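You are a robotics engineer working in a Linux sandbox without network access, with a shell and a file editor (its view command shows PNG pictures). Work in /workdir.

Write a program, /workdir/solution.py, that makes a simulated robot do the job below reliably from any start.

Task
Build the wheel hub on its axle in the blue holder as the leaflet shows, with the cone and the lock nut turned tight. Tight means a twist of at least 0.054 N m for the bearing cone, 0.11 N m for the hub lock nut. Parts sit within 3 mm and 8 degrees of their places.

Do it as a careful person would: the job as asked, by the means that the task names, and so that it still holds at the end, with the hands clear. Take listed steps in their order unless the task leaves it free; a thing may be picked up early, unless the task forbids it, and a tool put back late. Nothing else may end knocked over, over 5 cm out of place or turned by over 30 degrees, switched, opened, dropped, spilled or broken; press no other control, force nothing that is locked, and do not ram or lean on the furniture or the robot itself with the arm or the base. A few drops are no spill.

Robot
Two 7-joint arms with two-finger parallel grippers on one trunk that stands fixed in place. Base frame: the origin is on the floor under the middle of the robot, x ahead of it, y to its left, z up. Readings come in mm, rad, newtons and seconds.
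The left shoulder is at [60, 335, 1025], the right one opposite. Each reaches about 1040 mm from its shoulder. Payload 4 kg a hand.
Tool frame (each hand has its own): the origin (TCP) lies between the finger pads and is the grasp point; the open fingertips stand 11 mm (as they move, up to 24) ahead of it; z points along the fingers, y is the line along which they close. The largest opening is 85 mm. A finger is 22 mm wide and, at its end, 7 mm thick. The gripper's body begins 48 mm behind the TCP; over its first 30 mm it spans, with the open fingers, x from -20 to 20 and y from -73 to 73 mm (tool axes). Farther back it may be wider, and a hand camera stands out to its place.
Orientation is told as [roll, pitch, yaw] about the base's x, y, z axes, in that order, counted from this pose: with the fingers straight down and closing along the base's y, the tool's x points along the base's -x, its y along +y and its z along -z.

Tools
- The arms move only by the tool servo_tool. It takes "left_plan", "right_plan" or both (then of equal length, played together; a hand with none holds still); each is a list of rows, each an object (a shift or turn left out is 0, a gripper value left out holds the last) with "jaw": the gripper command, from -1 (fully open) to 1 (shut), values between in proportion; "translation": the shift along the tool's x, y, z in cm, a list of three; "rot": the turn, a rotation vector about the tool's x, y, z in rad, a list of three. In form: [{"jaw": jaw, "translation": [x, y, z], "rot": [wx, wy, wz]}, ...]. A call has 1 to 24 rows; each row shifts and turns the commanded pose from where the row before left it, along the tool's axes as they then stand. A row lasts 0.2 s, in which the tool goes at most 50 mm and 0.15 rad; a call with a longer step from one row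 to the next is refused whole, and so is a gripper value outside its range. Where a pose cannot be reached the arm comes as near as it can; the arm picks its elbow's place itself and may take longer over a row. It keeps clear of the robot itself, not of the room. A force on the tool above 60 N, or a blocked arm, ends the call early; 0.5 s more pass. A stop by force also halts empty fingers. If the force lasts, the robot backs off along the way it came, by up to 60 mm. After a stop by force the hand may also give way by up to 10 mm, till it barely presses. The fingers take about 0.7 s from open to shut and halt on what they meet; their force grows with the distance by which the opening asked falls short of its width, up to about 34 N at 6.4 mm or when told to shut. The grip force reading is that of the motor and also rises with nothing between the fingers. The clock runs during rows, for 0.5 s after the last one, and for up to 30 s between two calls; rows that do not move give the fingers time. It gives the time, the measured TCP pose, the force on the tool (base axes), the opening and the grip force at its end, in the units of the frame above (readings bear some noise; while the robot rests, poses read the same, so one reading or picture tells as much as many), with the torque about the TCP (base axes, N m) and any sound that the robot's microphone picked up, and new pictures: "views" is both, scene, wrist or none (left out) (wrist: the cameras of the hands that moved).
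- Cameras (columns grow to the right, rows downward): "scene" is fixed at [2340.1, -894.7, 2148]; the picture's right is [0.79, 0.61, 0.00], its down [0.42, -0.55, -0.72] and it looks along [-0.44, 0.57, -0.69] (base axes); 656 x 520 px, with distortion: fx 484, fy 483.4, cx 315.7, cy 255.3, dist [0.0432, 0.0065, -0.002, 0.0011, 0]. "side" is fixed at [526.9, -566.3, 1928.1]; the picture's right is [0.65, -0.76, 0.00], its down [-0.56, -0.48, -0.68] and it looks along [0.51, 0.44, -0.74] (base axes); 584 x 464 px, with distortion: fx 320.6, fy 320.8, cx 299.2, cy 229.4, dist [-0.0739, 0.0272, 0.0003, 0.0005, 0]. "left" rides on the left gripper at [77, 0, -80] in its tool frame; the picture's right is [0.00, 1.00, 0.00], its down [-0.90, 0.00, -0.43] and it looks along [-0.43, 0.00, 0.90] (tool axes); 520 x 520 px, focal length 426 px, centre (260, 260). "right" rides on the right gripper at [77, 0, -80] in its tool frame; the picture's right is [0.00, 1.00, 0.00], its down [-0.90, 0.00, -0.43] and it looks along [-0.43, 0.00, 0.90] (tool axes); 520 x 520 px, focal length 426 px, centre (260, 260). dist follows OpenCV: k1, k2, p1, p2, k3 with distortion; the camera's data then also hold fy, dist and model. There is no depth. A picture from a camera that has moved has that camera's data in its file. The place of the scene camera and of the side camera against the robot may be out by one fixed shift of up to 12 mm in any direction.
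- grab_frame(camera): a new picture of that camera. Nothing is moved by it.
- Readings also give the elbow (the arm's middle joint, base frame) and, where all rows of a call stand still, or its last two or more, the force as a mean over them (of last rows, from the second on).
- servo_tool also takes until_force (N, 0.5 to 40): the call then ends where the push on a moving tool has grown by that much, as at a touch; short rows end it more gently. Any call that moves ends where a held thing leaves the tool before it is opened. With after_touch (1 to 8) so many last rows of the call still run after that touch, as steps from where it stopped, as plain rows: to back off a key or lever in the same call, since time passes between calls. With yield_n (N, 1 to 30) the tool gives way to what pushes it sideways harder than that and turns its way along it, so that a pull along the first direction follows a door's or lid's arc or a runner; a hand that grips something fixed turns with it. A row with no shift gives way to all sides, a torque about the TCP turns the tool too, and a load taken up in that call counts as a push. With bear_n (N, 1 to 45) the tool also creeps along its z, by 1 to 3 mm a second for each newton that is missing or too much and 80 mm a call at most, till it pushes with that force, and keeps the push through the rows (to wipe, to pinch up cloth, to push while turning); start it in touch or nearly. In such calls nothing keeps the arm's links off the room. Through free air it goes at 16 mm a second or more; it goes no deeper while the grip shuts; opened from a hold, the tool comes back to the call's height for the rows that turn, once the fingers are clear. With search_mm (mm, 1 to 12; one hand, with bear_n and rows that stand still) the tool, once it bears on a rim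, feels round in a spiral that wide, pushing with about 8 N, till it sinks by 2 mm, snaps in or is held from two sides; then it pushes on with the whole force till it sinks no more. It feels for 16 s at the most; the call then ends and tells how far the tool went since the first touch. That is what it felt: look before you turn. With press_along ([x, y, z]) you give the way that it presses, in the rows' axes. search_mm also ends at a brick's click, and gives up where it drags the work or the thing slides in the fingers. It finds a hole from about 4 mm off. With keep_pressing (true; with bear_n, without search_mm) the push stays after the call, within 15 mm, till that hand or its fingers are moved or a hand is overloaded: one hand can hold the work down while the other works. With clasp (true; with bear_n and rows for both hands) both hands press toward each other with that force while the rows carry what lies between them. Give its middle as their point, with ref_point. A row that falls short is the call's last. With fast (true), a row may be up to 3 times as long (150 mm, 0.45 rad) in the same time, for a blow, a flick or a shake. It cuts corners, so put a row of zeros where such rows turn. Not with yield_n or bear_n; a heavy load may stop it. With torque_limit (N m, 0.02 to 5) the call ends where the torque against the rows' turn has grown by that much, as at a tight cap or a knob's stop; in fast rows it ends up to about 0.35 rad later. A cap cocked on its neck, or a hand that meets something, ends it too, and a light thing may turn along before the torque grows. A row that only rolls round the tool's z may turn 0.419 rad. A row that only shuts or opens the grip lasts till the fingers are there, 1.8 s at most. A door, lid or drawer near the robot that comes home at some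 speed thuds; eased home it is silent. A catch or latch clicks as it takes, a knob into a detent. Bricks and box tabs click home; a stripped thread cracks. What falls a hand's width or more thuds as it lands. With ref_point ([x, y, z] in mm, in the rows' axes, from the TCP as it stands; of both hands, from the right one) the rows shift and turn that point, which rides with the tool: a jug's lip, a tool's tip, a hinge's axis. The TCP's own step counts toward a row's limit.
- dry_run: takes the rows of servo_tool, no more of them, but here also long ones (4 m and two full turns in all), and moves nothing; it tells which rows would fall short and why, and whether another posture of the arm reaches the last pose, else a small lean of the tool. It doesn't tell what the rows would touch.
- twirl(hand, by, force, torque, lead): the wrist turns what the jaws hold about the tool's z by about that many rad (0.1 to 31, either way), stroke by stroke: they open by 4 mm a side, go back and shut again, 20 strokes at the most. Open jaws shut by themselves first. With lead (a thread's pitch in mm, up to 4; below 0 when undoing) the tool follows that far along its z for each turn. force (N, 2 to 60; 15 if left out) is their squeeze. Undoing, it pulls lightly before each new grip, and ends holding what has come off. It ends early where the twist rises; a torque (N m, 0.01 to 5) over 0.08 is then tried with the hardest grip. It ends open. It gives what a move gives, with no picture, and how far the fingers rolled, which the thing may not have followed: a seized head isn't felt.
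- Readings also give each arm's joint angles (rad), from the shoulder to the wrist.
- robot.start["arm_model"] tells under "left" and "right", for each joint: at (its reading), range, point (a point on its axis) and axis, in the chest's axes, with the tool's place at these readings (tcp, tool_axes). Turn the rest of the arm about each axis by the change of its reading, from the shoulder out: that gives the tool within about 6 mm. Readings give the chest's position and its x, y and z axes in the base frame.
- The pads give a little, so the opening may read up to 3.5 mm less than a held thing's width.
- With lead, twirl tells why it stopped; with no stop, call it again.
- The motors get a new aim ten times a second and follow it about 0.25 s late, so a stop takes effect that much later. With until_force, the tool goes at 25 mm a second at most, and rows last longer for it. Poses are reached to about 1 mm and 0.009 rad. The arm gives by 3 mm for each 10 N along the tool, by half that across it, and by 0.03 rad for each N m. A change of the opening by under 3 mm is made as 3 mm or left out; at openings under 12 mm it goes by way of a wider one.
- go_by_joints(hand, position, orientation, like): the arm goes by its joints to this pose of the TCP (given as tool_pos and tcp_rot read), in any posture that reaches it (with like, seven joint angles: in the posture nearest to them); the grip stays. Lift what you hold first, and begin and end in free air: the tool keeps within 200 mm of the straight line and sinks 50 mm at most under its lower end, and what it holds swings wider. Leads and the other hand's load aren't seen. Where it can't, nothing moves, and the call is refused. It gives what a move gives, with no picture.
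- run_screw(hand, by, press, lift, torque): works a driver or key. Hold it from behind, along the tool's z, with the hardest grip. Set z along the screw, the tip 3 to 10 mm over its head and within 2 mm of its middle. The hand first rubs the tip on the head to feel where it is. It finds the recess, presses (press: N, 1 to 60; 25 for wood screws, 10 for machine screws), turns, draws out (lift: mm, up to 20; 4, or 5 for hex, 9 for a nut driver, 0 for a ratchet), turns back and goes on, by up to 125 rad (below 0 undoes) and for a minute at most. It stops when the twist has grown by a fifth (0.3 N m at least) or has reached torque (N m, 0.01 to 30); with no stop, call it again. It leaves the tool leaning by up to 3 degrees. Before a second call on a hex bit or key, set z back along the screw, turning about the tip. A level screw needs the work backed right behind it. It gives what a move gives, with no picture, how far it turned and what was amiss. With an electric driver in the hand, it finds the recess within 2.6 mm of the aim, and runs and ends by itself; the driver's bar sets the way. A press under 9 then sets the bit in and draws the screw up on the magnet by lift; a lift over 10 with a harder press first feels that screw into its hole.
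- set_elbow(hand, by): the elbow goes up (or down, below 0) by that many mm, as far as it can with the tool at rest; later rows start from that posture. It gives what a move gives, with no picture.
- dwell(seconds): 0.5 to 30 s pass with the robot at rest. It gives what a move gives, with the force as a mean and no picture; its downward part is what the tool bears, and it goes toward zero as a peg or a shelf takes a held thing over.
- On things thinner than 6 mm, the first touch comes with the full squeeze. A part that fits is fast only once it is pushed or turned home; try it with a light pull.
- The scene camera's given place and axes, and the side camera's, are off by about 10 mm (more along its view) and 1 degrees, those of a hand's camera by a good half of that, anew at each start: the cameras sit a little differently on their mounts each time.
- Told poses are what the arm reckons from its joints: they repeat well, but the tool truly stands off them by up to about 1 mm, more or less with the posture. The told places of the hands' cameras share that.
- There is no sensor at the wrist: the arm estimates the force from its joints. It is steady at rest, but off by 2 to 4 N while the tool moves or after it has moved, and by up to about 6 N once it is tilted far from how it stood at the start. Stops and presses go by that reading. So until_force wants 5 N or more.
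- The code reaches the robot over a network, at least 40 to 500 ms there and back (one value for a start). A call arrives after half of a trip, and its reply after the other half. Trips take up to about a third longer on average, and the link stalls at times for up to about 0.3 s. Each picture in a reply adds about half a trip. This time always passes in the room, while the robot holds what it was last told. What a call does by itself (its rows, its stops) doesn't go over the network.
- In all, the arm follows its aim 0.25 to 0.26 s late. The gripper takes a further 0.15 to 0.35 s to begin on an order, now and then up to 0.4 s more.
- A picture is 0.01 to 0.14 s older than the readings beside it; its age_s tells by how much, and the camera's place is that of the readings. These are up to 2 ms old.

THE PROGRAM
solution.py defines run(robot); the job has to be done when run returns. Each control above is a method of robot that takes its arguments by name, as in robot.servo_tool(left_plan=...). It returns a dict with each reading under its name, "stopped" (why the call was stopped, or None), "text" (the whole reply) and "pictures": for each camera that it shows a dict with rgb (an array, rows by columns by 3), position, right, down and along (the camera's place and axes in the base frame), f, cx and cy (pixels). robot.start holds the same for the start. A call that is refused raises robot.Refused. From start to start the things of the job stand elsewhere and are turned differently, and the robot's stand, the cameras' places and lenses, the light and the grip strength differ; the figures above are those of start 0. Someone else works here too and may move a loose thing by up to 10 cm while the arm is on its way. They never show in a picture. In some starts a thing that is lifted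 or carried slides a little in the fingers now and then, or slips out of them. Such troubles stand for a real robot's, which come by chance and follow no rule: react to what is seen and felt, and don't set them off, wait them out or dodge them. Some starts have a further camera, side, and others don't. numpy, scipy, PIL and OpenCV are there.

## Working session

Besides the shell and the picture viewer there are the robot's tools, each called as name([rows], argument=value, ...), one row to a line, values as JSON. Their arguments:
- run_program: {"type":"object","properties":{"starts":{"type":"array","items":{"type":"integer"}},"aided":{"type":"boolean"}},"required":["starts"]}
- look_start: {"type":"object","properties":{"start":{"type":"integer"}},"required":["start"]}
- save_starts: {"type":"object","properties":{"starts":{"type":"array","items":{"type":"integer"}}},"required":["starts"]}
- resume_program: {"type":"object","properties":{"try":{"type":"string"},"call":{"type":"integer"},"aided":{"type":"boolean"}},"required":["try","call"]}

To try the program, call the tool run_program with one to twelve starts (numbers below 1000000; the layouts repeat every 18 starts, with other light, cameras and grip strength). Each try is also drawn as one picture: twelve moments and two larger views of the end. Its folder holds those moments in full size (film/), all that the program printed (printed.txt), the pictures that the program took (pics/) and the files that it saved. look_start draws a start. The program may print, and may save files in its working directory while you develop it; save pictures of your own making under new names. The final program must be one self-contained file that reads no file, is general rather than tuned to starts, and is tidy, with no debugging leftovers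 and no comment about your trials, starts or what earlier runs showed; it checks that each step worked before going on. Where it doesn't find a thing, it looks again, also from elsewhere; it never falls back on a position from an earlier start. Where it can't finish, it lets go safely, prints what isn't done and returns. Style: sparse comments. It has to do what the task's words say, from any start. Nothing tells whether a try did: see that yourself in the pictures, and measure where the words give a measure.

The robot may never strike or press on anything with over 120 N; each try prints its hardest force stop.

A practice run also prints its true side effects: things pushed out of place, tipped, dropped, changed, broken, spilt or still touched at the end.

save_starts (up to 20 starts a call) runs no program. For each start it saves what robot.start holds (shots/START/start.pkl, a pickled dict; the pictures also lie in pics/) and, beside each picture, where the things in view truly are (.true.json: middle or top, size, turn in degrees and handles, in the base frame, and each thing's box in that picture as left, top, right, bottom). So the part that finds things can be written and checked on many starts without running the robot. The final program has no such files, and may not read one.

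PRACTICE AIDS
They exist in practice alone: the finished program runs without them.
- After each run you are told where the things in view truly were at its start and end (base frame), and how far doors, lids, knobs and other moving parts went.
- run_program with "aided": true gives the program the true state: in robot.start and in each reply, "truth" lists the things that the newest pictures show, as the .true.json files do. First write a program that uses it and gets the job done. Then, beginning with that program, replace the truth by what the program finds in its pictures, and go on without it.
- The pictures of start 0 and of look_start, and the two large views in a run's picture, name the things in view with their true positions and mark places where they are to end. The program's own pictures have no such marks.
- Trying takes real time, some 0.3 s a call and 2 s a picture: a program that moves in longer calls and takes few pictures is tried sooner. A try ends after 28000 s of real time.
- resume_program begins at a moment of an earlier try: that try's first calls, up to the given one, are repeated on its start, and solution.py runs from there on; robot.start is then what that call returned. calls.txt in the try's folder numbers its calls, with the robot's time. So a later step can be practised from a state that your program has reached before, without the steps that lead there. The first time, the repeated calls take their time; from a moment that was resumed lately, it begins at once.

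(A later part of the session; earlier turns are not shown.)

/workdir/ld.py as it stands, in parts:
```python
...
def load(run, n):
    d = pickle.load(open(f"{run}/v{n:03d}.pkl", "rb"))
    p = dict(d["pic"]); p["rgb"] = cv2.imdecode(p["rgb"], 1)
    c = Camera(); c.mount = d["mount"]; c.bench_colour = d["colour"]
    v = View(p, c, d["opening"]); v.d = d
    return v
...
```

View /workdir/v/fin_a.png

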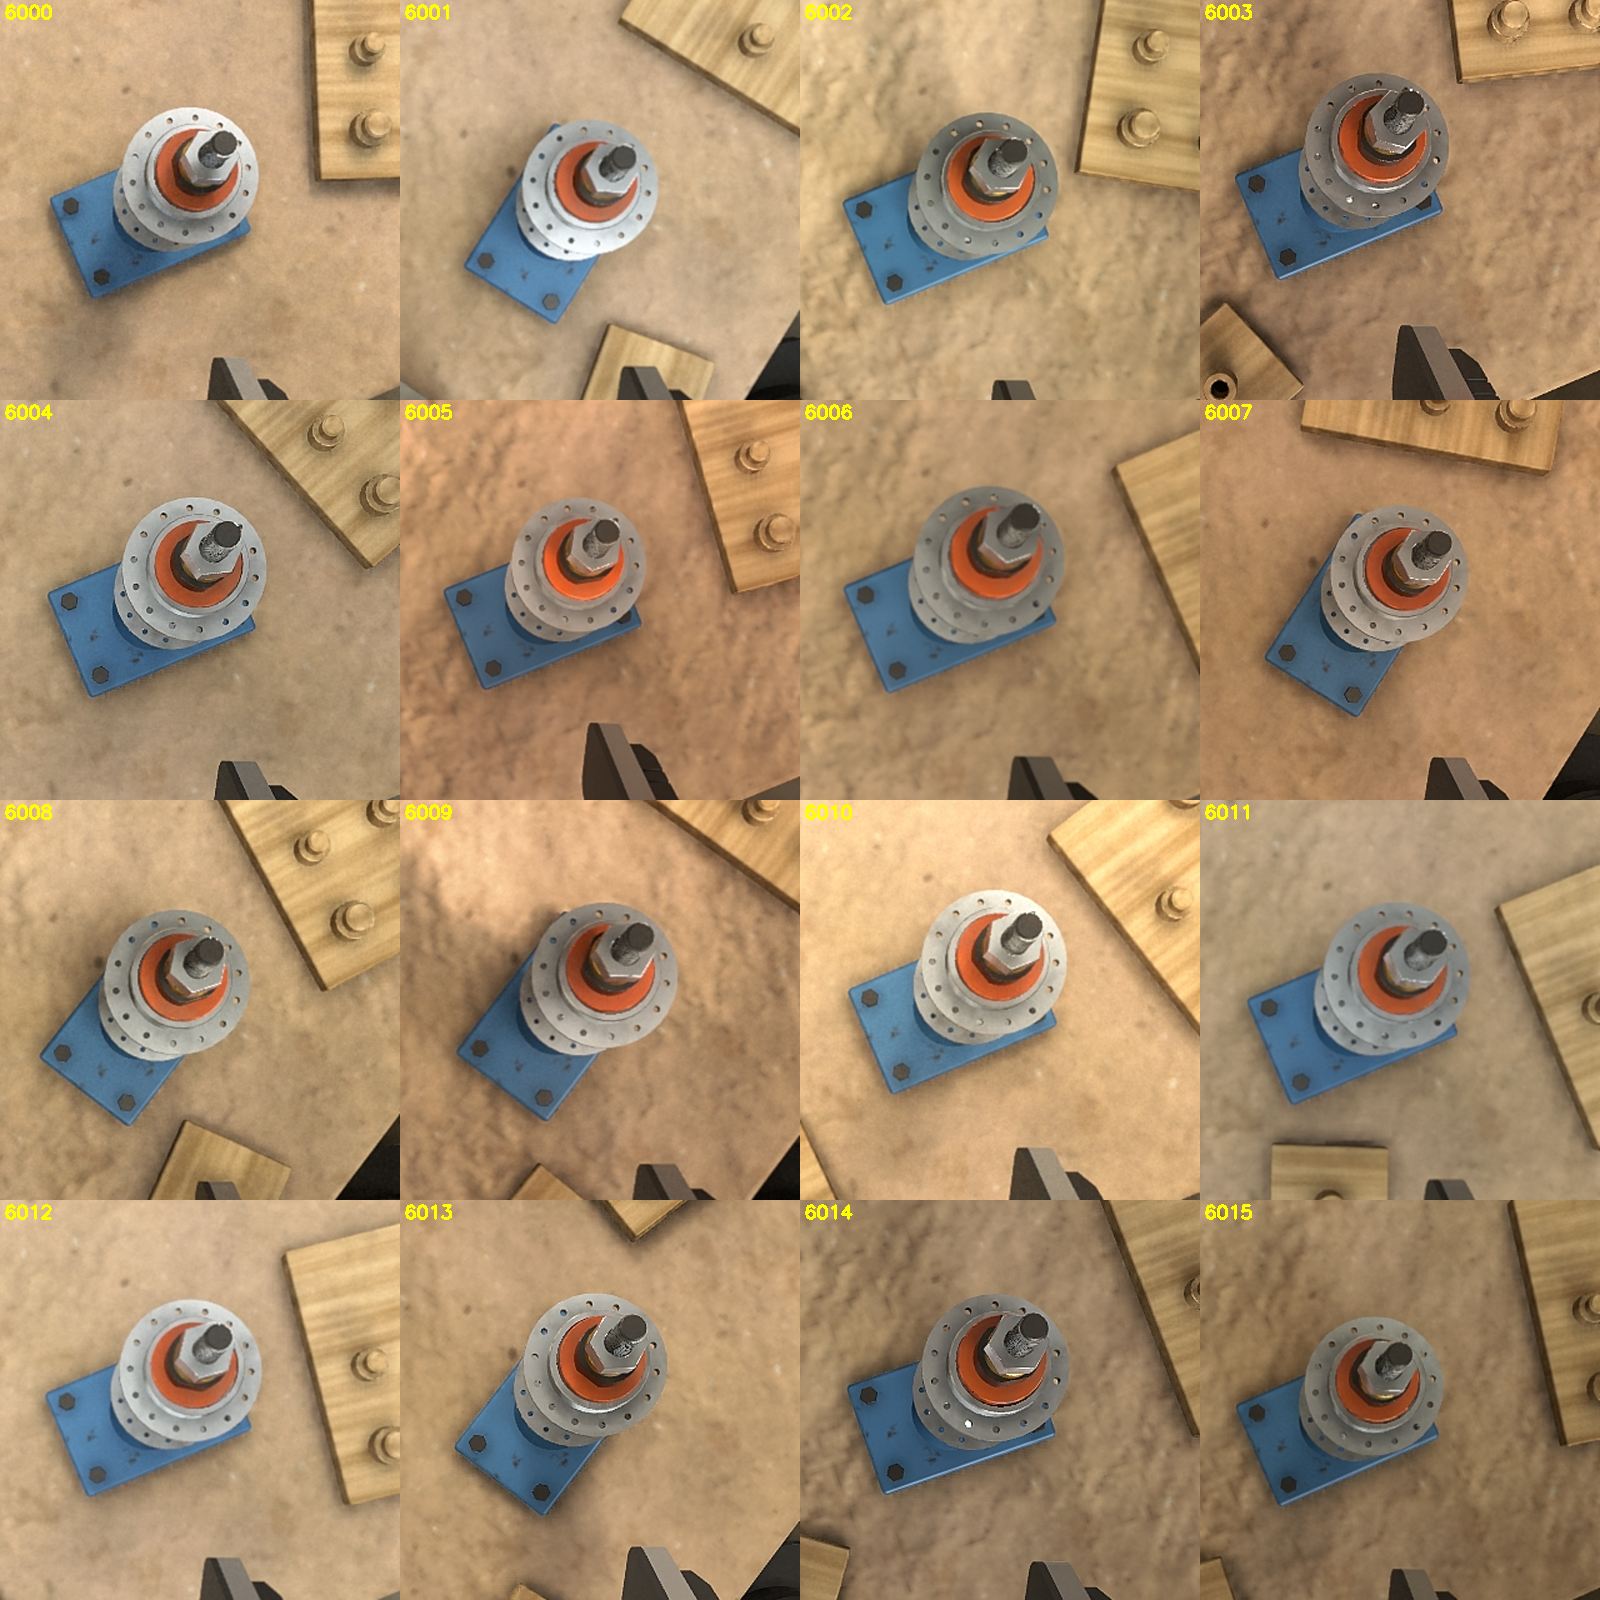

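View /workdir/v/cs_041_start6001.png

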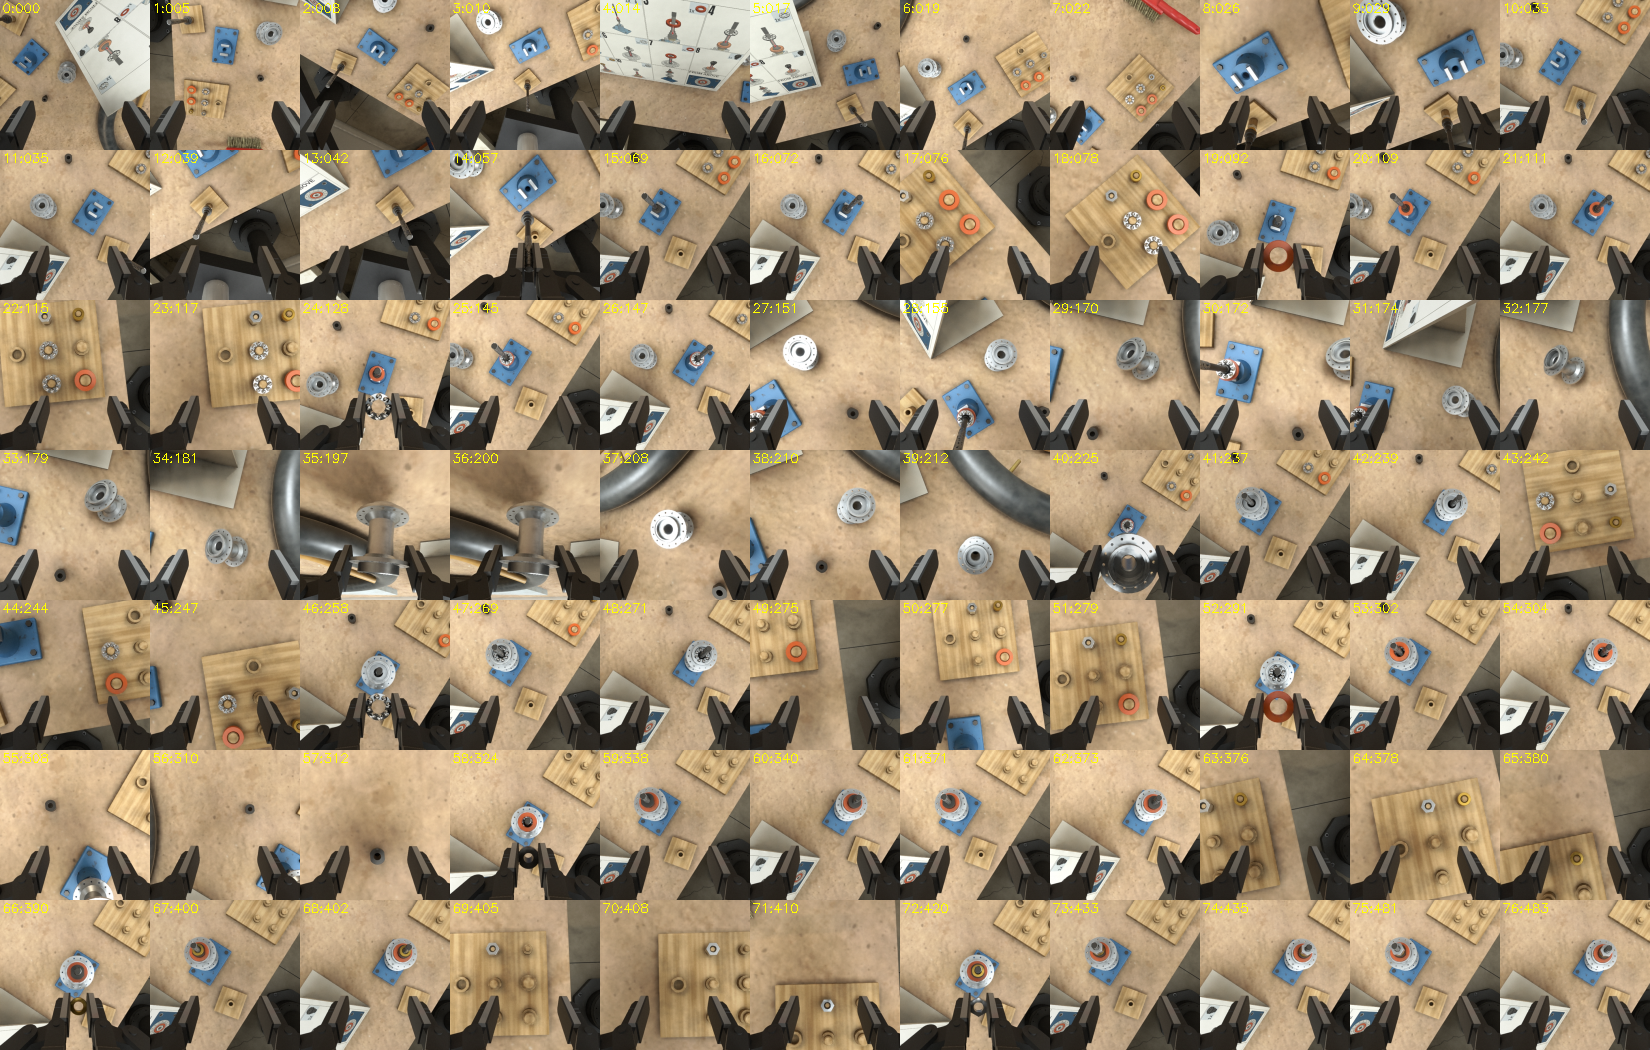

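View /workdir/v/cs_041_start6004.png

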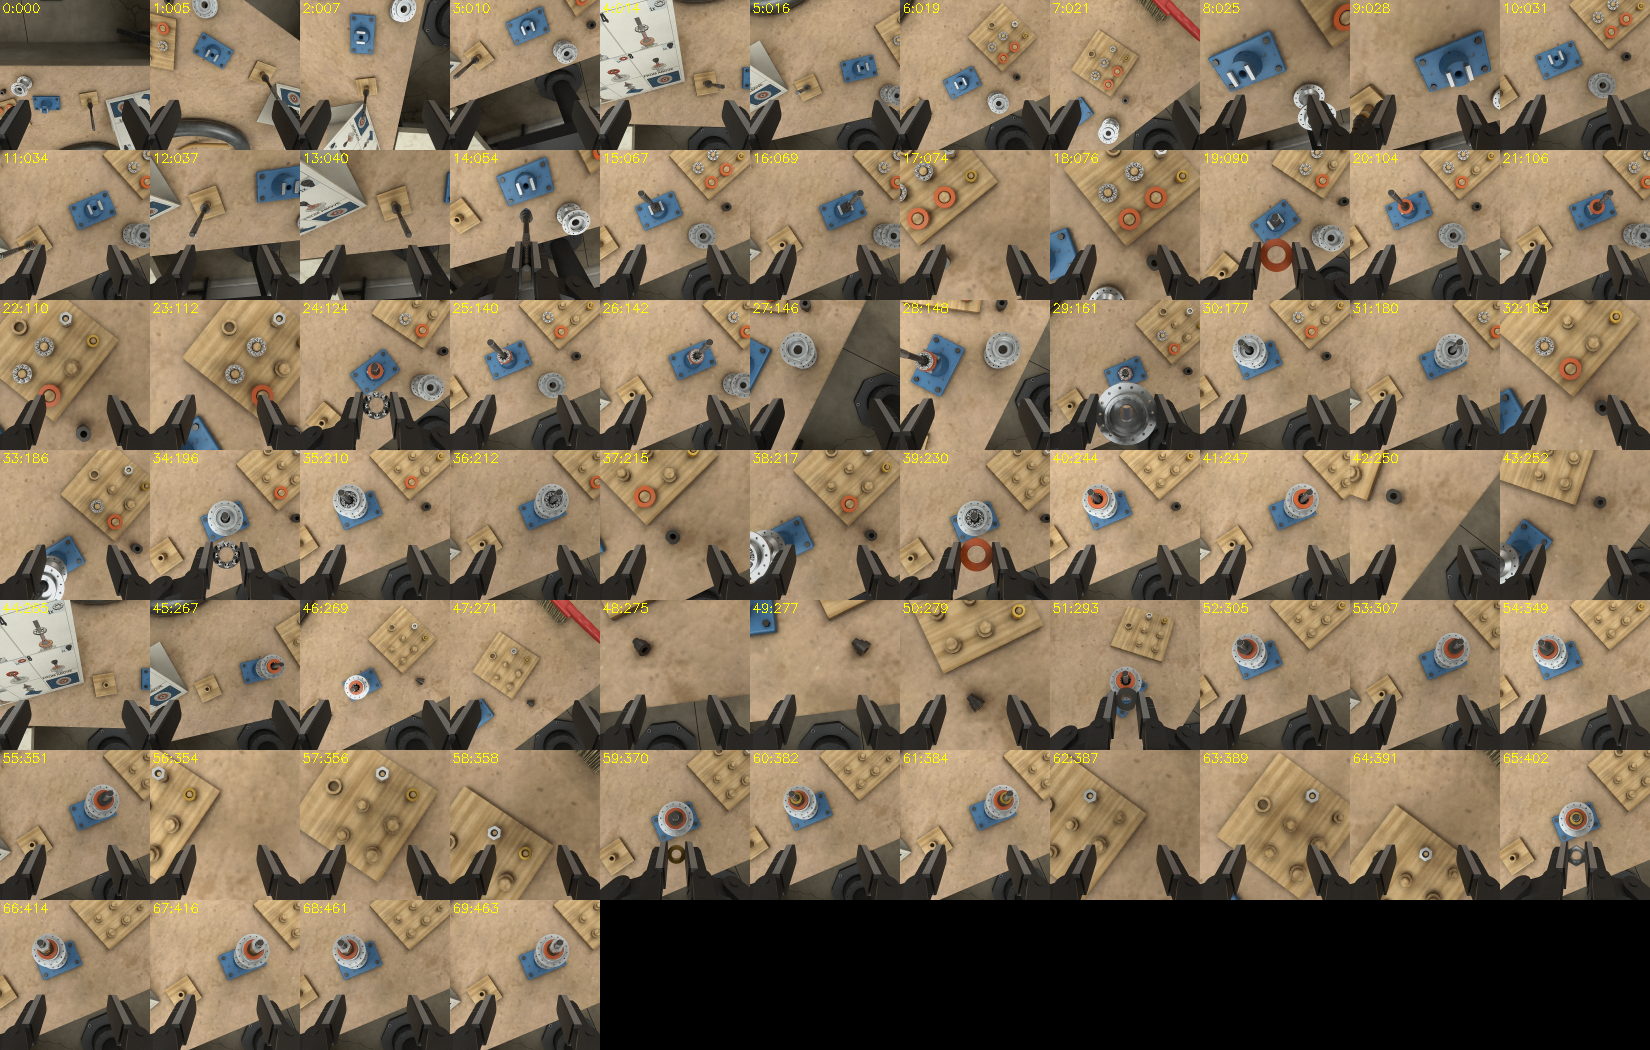

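View /workdir/v/cs_041_start6006.png

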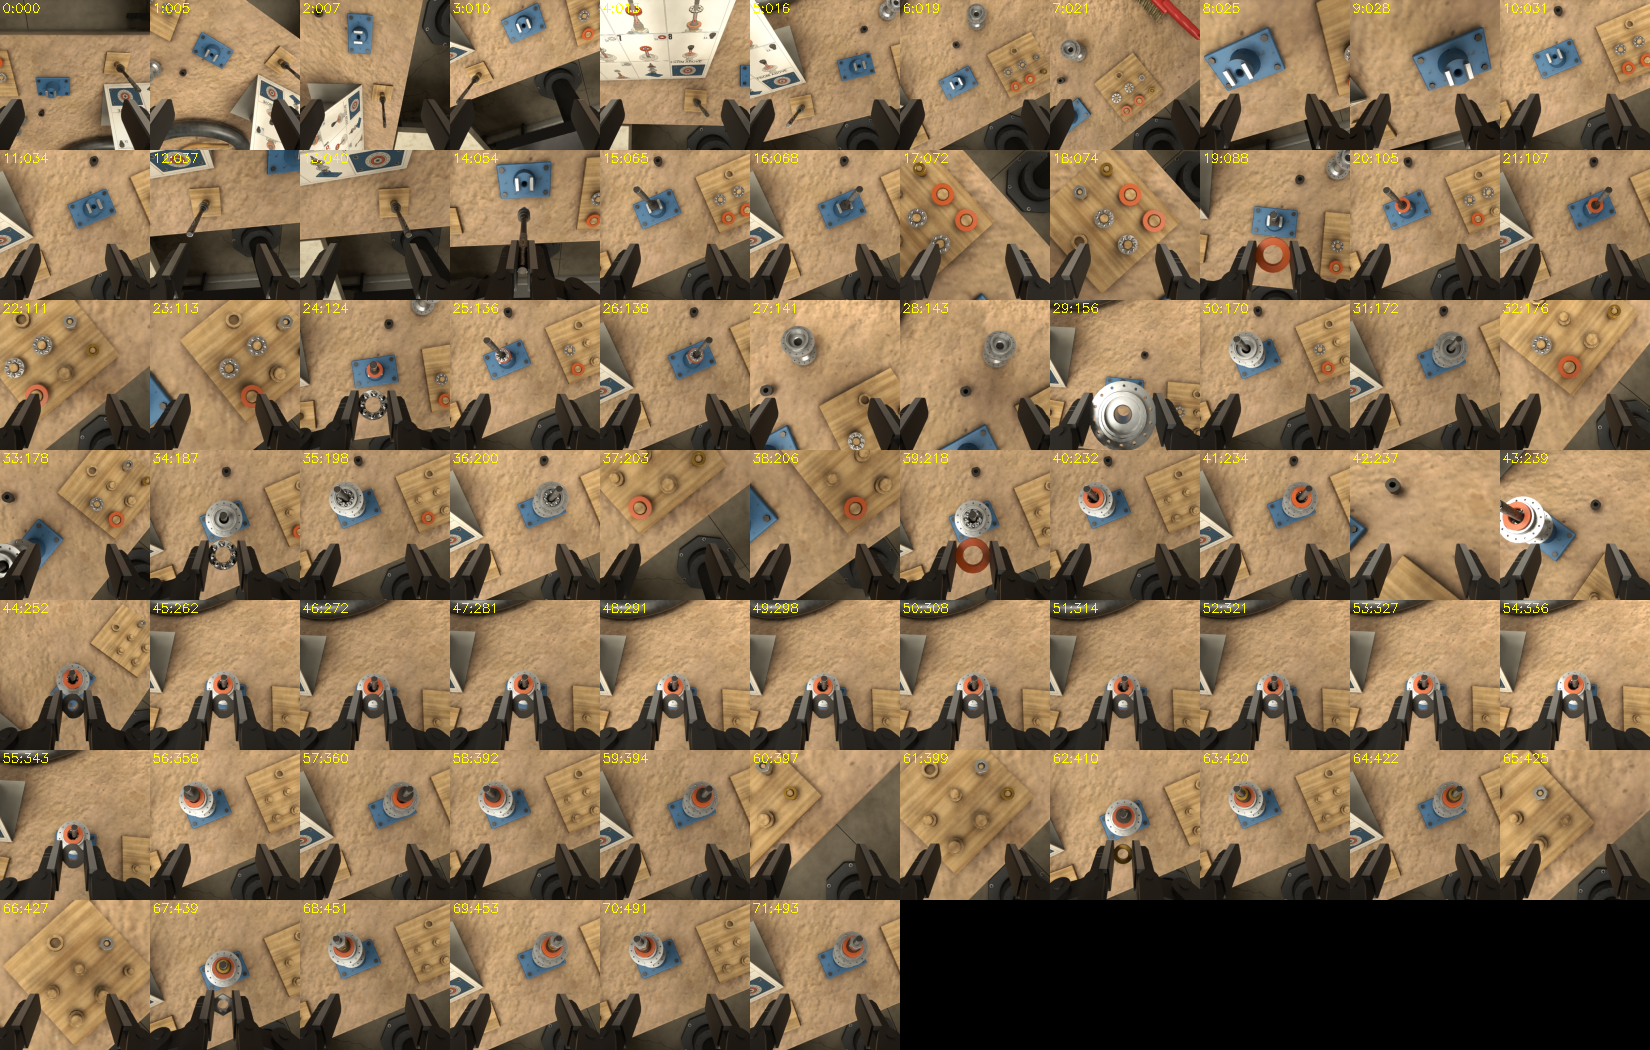

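View /workdir/v/cs_042_start6008.png

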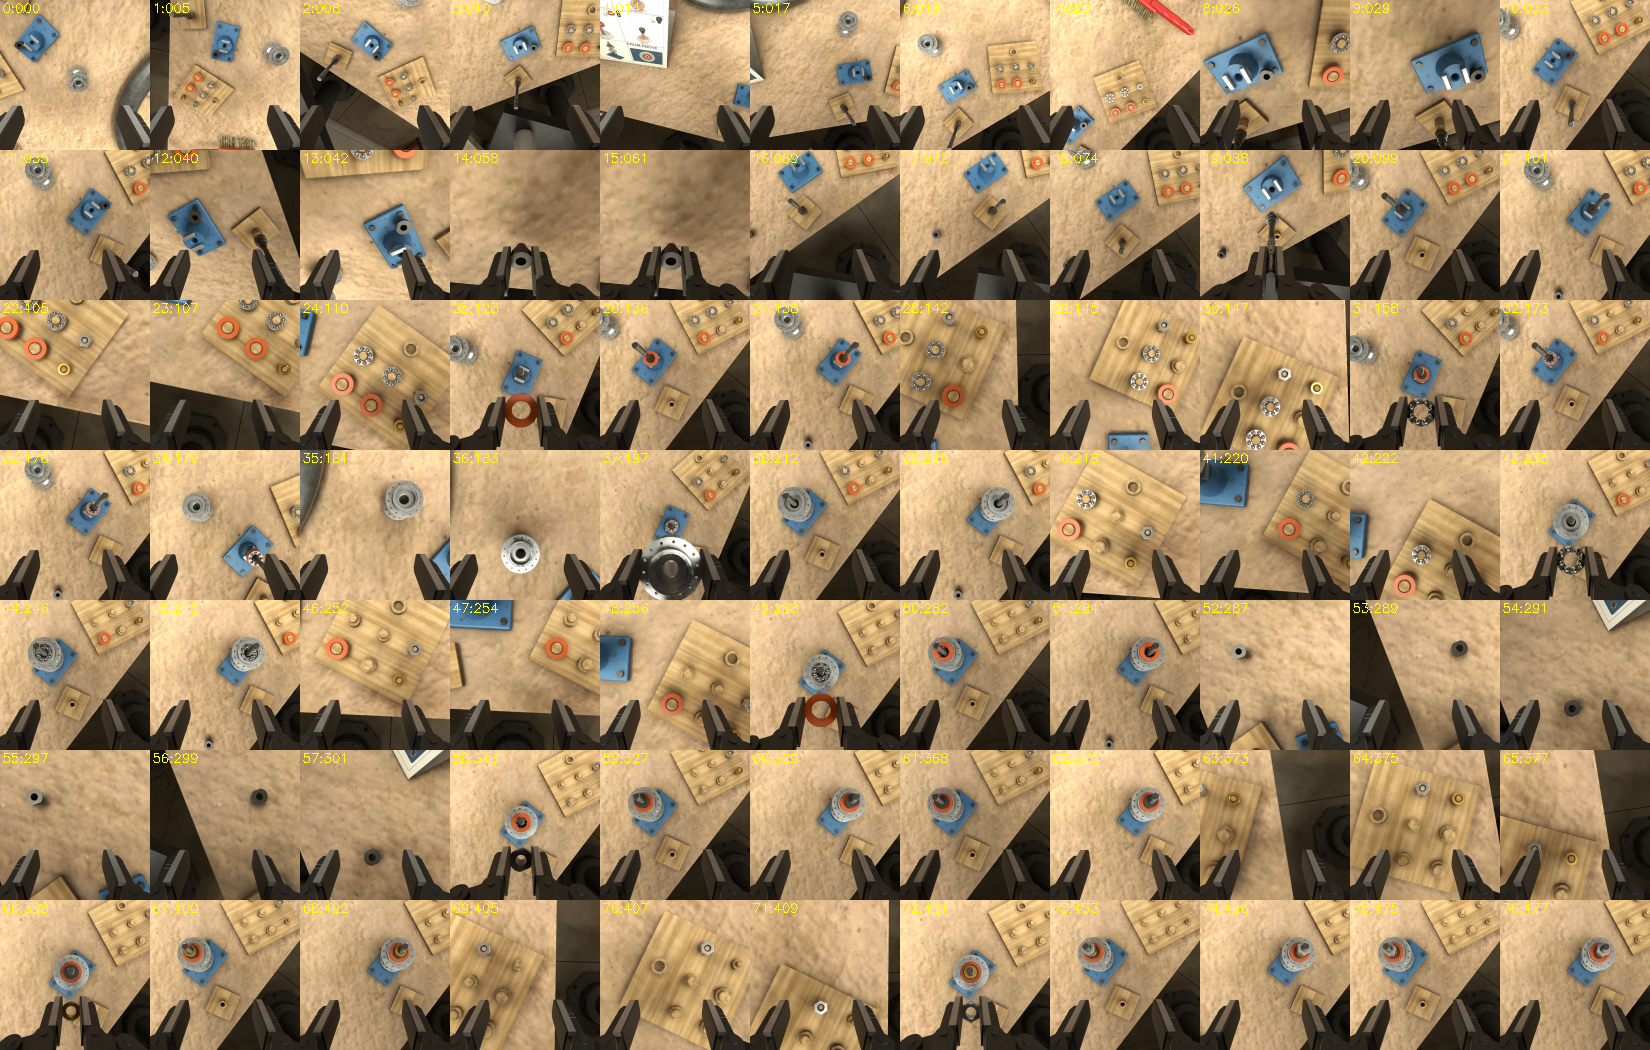

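View /workdir/v/cs_042_start6013.png

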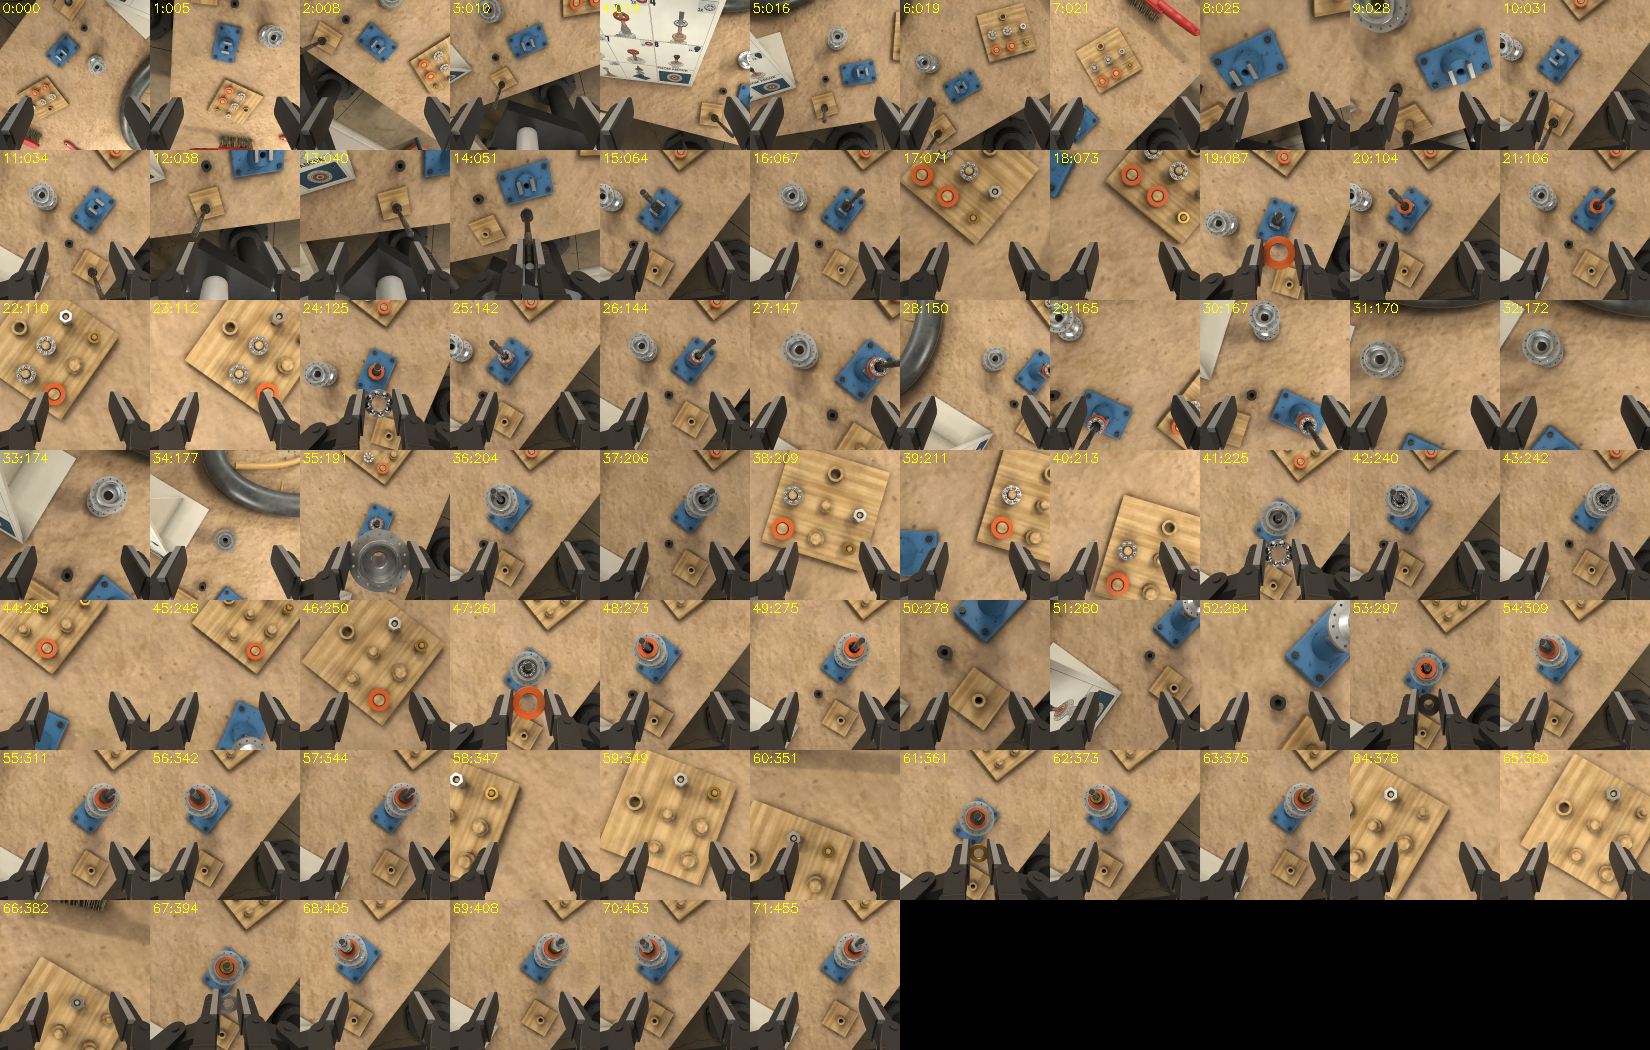

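```bash
cd /workdir && python3 - <<'EOF'
import glob, cv2, numpy as np, json
fs=sorted(glob.glob("runs/041_start6006/pics/*left*.png"))
ims=[]
for i in (44,45,46,47,50,55):
    im=cv2.imread(fs[i]); 
    c=im[220:460,140:380]
    c=cv2.resize(c,(540,540),interpolation=cv2.INTER_CUBIC)
    c=np.uint8(255*(c/255.)**0.6)
    cv2.putText(c,str(i),(4,18),0,0.6,(0,255,255),2); ims.append(c)
cv2.imwrite("v/c6006.png",np.vstack([np.hstack(ims[:3]),np.hstack(ims[3:])]))
for i in range(42,57):
    j=json.load(open(fs[i][:-4]+".json"))
    print(i, {k:(np.round(v,3).tolist() if not isinstance(v,str) else v) for k,v in j.items() if k in("position","along","down")})
EOF
sed -n 200,325p runs/041_start6006/calls.txt | tr '\n' ';'; cat ld.py; cat oj.py
```

```text
42 {'position': [728.3, -60.5, 943.9], 'down': [-0.784, -0.588, -0.199], 'along': [0.16, 0.119, -0.98]}
43 {'position': [674.0, 11.6, 1023.8], 'down': [-0.784, -0.588, -0.199], 'along': [0.16, 0.118, -0.98]}
44 {'position': [644.6, 106.5, 1090.0], 'down': [-0.612, 0.765, -0.198], 'along': [0.119, -0.159, -0.98]}
45 {'position': [617.2, 75.7, 1088.7], 'down': [-0.944, -0.093, -0.317], 'along': [0.316, 0.032, -0.948]}
46 {'position': [612.8, 74.6, 1088.2], 'down': [-0.931, -0.093, -0.354], 'along': [0.352, 0.039, -0.935]}
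47 {'position': [618.2, 75.9, 1088.2], 'down': [-0.946, -0.091, -0.312], 'along': [0.31, 0.035, -0.95]}
48 {'position': [612.4, 76.0, 1088.5], 'down': [-0.931, -0.092, -0.352], 'along': [0.35, 0.034, -0.936]}
49 {'position': [612.5, 75.5, 1088.4], 'down': [-0.932, -0.093, -0.35], 'along': [0.348, 0.034, -0.937]}
50 {'position': [612.5, 75.3, 1088.2], 'down': [-0.932, -0.094, -0.349], 'along': [0.347, 0.037, -0.937]}
51 {'position': [612.7, 75.0, 1088.1], 'down': [-0.931, -0.093, -0.353], 'along': [0.351, 0.039, -0.936]}
52 {'position': [614.0, 75.7, 1088.8], 'down': [-0.935, -0.094, -0.342], 'along': [0.34, 0.035, -0.94]}
53 {'position': [617.9, 75.9, 1088.4], 'down': [-0.945, -0.093, -0.315], 'along': [0.313, 0.031, -0.949]}
54 {'position': [618.2, 75.8, 1088.5], 'down': [-0.945, -0.096, -0.313], 'along': [0.311, 0.037, -0.95]}
55 {'position': [618.6, 76.2, 1088.8], 'down': [-0.945, -0.098, -0.311], 'along': [0.31, 0.031, -0.95]}
56 {'position': [606.6, 56.1, 1082.4], 'down': [-0.921, 0.389, -0.026], 'along': [0.025, -0.009, -1.0]}
200 346.2 s servo_tool;201 346.3 s grab_frame;202 348.5 s servo_tool;203 348.6 s grab_frame;204 350.4 s servo_tool;205 352.9 s servo_tool;206 354.1 s servo_tool;207 355.2 s servo_tool;208 356.4 s servo_tool;209 357.5 s servo_tool;210 359.9 s servo_tool;211 361.4 s servo_tool;212 363.7 s servo_tool;213 365.5 s servo_tool;214 369.2 s servo_tool;215 369.2 s grab_frame;216 371.4 s servo_tool;217 372.5 s servo_tool;218 373.7 s servo_tool;219 374.8 s servo_tool;220 376.0 s servo_tool;221 378.3 s servo_tool;222 379.7 s servo_tool;223 382.7 s servo_tool;224 382.8 s grab_frame;225 385.0 s servo_tool;226 386.1 s servo_tool;227 387.3 s servo_tool;228 388.4 s servo_tool;229 389.6 s servo_tool;230 391.9 s servo_tool;231 393.3 s servo_tool;232 395.1 s servo_tool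;233 395.1 s grab_frame;234 397.5 s servo_tool;235 398.6 s servo_tool;236 399.8 s servo_tool;237 400.9 s servo_tool;238 402.1 s servo_tool;239 404.3 s servo_tool;240 405.6 s servo_tool;241 407.4 s servo_tool;242 407.5 s grab_frame;243 409.8 s servo_tool;244 410.9 s servo_tool;245 412.1 s servo_tool;246 413.2 s servo_tool;247 414.4 s servo_tool;248 416.6 s servo_tool;249 417.9 s servo_tool;250 419.8 s servo_tool;251 419.8 s grab_frame;252 421.9 s servo_tool;253 423.1 s servo_tool;254 424.2 s servo_tool;255 426.5 s servo_tool;256 427.9 s servo_tool;257 429.6 s servo_tool;258 429.7 s grab_frame;259 431.9 s servo_tool;260 433.0 s servo_tool;261 434.1 s servo_tool;262 435.3 s servo_tool;263 436.4 s servo_tool;264 438.8 s servo_tool;265 440.1 s servo_tool;266 441.8 s servo_tool;267 441.8 s grab_frame;268 443.9 s servo_tool;269 445.1 s servo_tool;270 447.4 s servo_tool;271 448.8 s servo_tool;272 450.4 s servo_tool;273 450.4 s grab_frame;274 452.9 s servo_tool;275 454.1 s servo_tool;276 456.6 s servo_tool;277 457.9 s servo_tool;278 459.7 s servo_tool;279 459.7 s grab_frame;280 462.1 s servo_tool;281 463.3 s servo_tool;282 465.9 s servo_tool;283 467.2 s servo_tool;284 469.1 s servo_tool;285 469.1 s grab_frame;286 471.5 s servo_tool;287 472.6 s servo_tool;288 473.8 s servo_tool;289 474.9 s servo_tool;290 476.1 s servo_tool;291 478.2 s servo_tool;292 479.6 s servo_tool;293 481.3 s servo_tool;294 481.4 s grab_frame;295 483.5 s servo_tool;296 484.7 s servo_tool;297 486.9 s servo_tool;298 488.2 s servo_tool;299 489.8 s servo_tool;300 489.8 s grab_frame;301 492.0 s servo_tool;302 493.2 s servo_tool;303 494.3 s servo_tool;304 495.4 s servo_tool;305 496.6 s servo_tool;306 499.7 s servo_tool;307 501.7 s servo_tool;308 504.9 s servo_tool;309 509.6 s servo_tool;310 511.6 s servo_tool;311 513.1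 s servo_tool;312 514.7 s servo_tool;313 517.0 s servo_tool;314 517.1 s grab_frame;315 519.3 s servo_tool;316 519.4 s grab_frame;317 521.1 s servo_tool;318 523.4 s servo_tool;319 525.3 s servo_tool;320 526.5 s servo_tool;321 527.6 s servo_tool;322 528.7 s servo_tool;323 529.9 s servo_tool;324 562.3 s twirl;325 563.4 s servo_tool;import pickle, glob, re, numpy as np, cv2, lib
from lib import *
np.set_printoptions(precision=2, suppress=True, linewidth=220)
lib.debug = lambda *a: None
def logof(run): return (glob.glob(run + "/log.txt") + [run + "/printed.txt"])[0]
def load(run, n):
    d = pickle.load(open(f"{run}/v{n:03d}.pkl", "rb"))
    p = dict(d["pic"]); p["rgb"] = cv2.imdecode(p["rgb"], 1)
    c = Camera(); c.mount = d["mount"]; c.bench_colour = d["colour"]
    v = View(p, c, d["opening"]); v.d = d
    return v
def events(run, word):
    out = []
    for l in open(logof(run)):
        m = re.match(r"\[(\d+) \d+s\] " + word + r"\b ?(.*)", l)
        if m: out.append((int(m[1]), m[2]))
    return out
def shots(run): return sorted(int(f[-7:-4]) for f in glob.glob(run + "/v???.pkl"))
def last(run, n, k=2): return [load(run, m) for m in [m for m in shots(run) if m <= n][-k:]]
def crop(v, p, r=70, s=2):
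    x, y = v.project(p).astype(int); im = cv2.copyMakeBorder(v.rgb, r+200, r+200, r+200, r+200, 0)
    return cv2.resize(im[y+200:y+200+2*r, x+200:x+200+2*r], None, fx=s, fy=s, interpolation=cv2.INTER_CUBIC)
def save(name, rows):
    w = max(sum(i.shape[1] for i in r) for r in rows)
    im = np.vstack([np.pad(np.hstack(r), ((0,0),(0,w-sum(i.shape[1] for i in r)),(0,0))) for r in rows])
    cv2.imwrite(name, im[..., ::-1])

def truth_at(run, n):
    """Latest printed truth lines up to call n: list of dict."""
    out = []
    for l in open(logof(run)):
        m = re.match(r"\[(\d+) \d+s\]    T ([a-z ]+) (\[.*?\]) (\S+) (\d+) ", l)
        if m and int(m[1]) == n: out.append(dict(name=m[2], centre=np.array(eval(m[3])), tilt=int(m[5])))
    return out
from ld import *
import time, pickle, sys
def mkjob(run):
    n0=events(run,"holder")[0][0]
    vs=[load(run,n) for n in shots(run) if n<=n0]
    later=load(run,[n for n in shots(run) if n>n0][0])
    class R: start=pickle.load(open("shots/0/start.pkl","rb"))
    j=Job(R()); j.camera=later.camera; j.bench=later.d["bench"]
    for v in vs: v.camera=j.camera; v.remount()
    j.above=vs[-4:]
    h=events(run,"holder")[0][1]; j.holder=np.array([float(x) for x in h[1:h.index("]")].split()]); j.heading=np.radians(float(h[h.index("]")+1:].split()[1]))
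    j.leaflet=find_leaflet(vs, j.bench, j.heading); j.fixed = [(x, y, 9, z + 12) for x, y, z in j.leaflet]
    j.fixed += slab(j.holder + 10 * UP, 110, 70, j.heading) + [(*j.holder[:2], 19, j.bench + 49)]
    j.take_stock(); j.base=j.holder+27*UP
    return j
def gshow(i,g):
    return (round(g.cost), round(g.yaw-outward(i.middle),2), g.tilt, g.grip, (i.middle+(g.grip-i.part.height/2)*g.axis-g.pos)@attitude(g.yaw,g.tilt))
```

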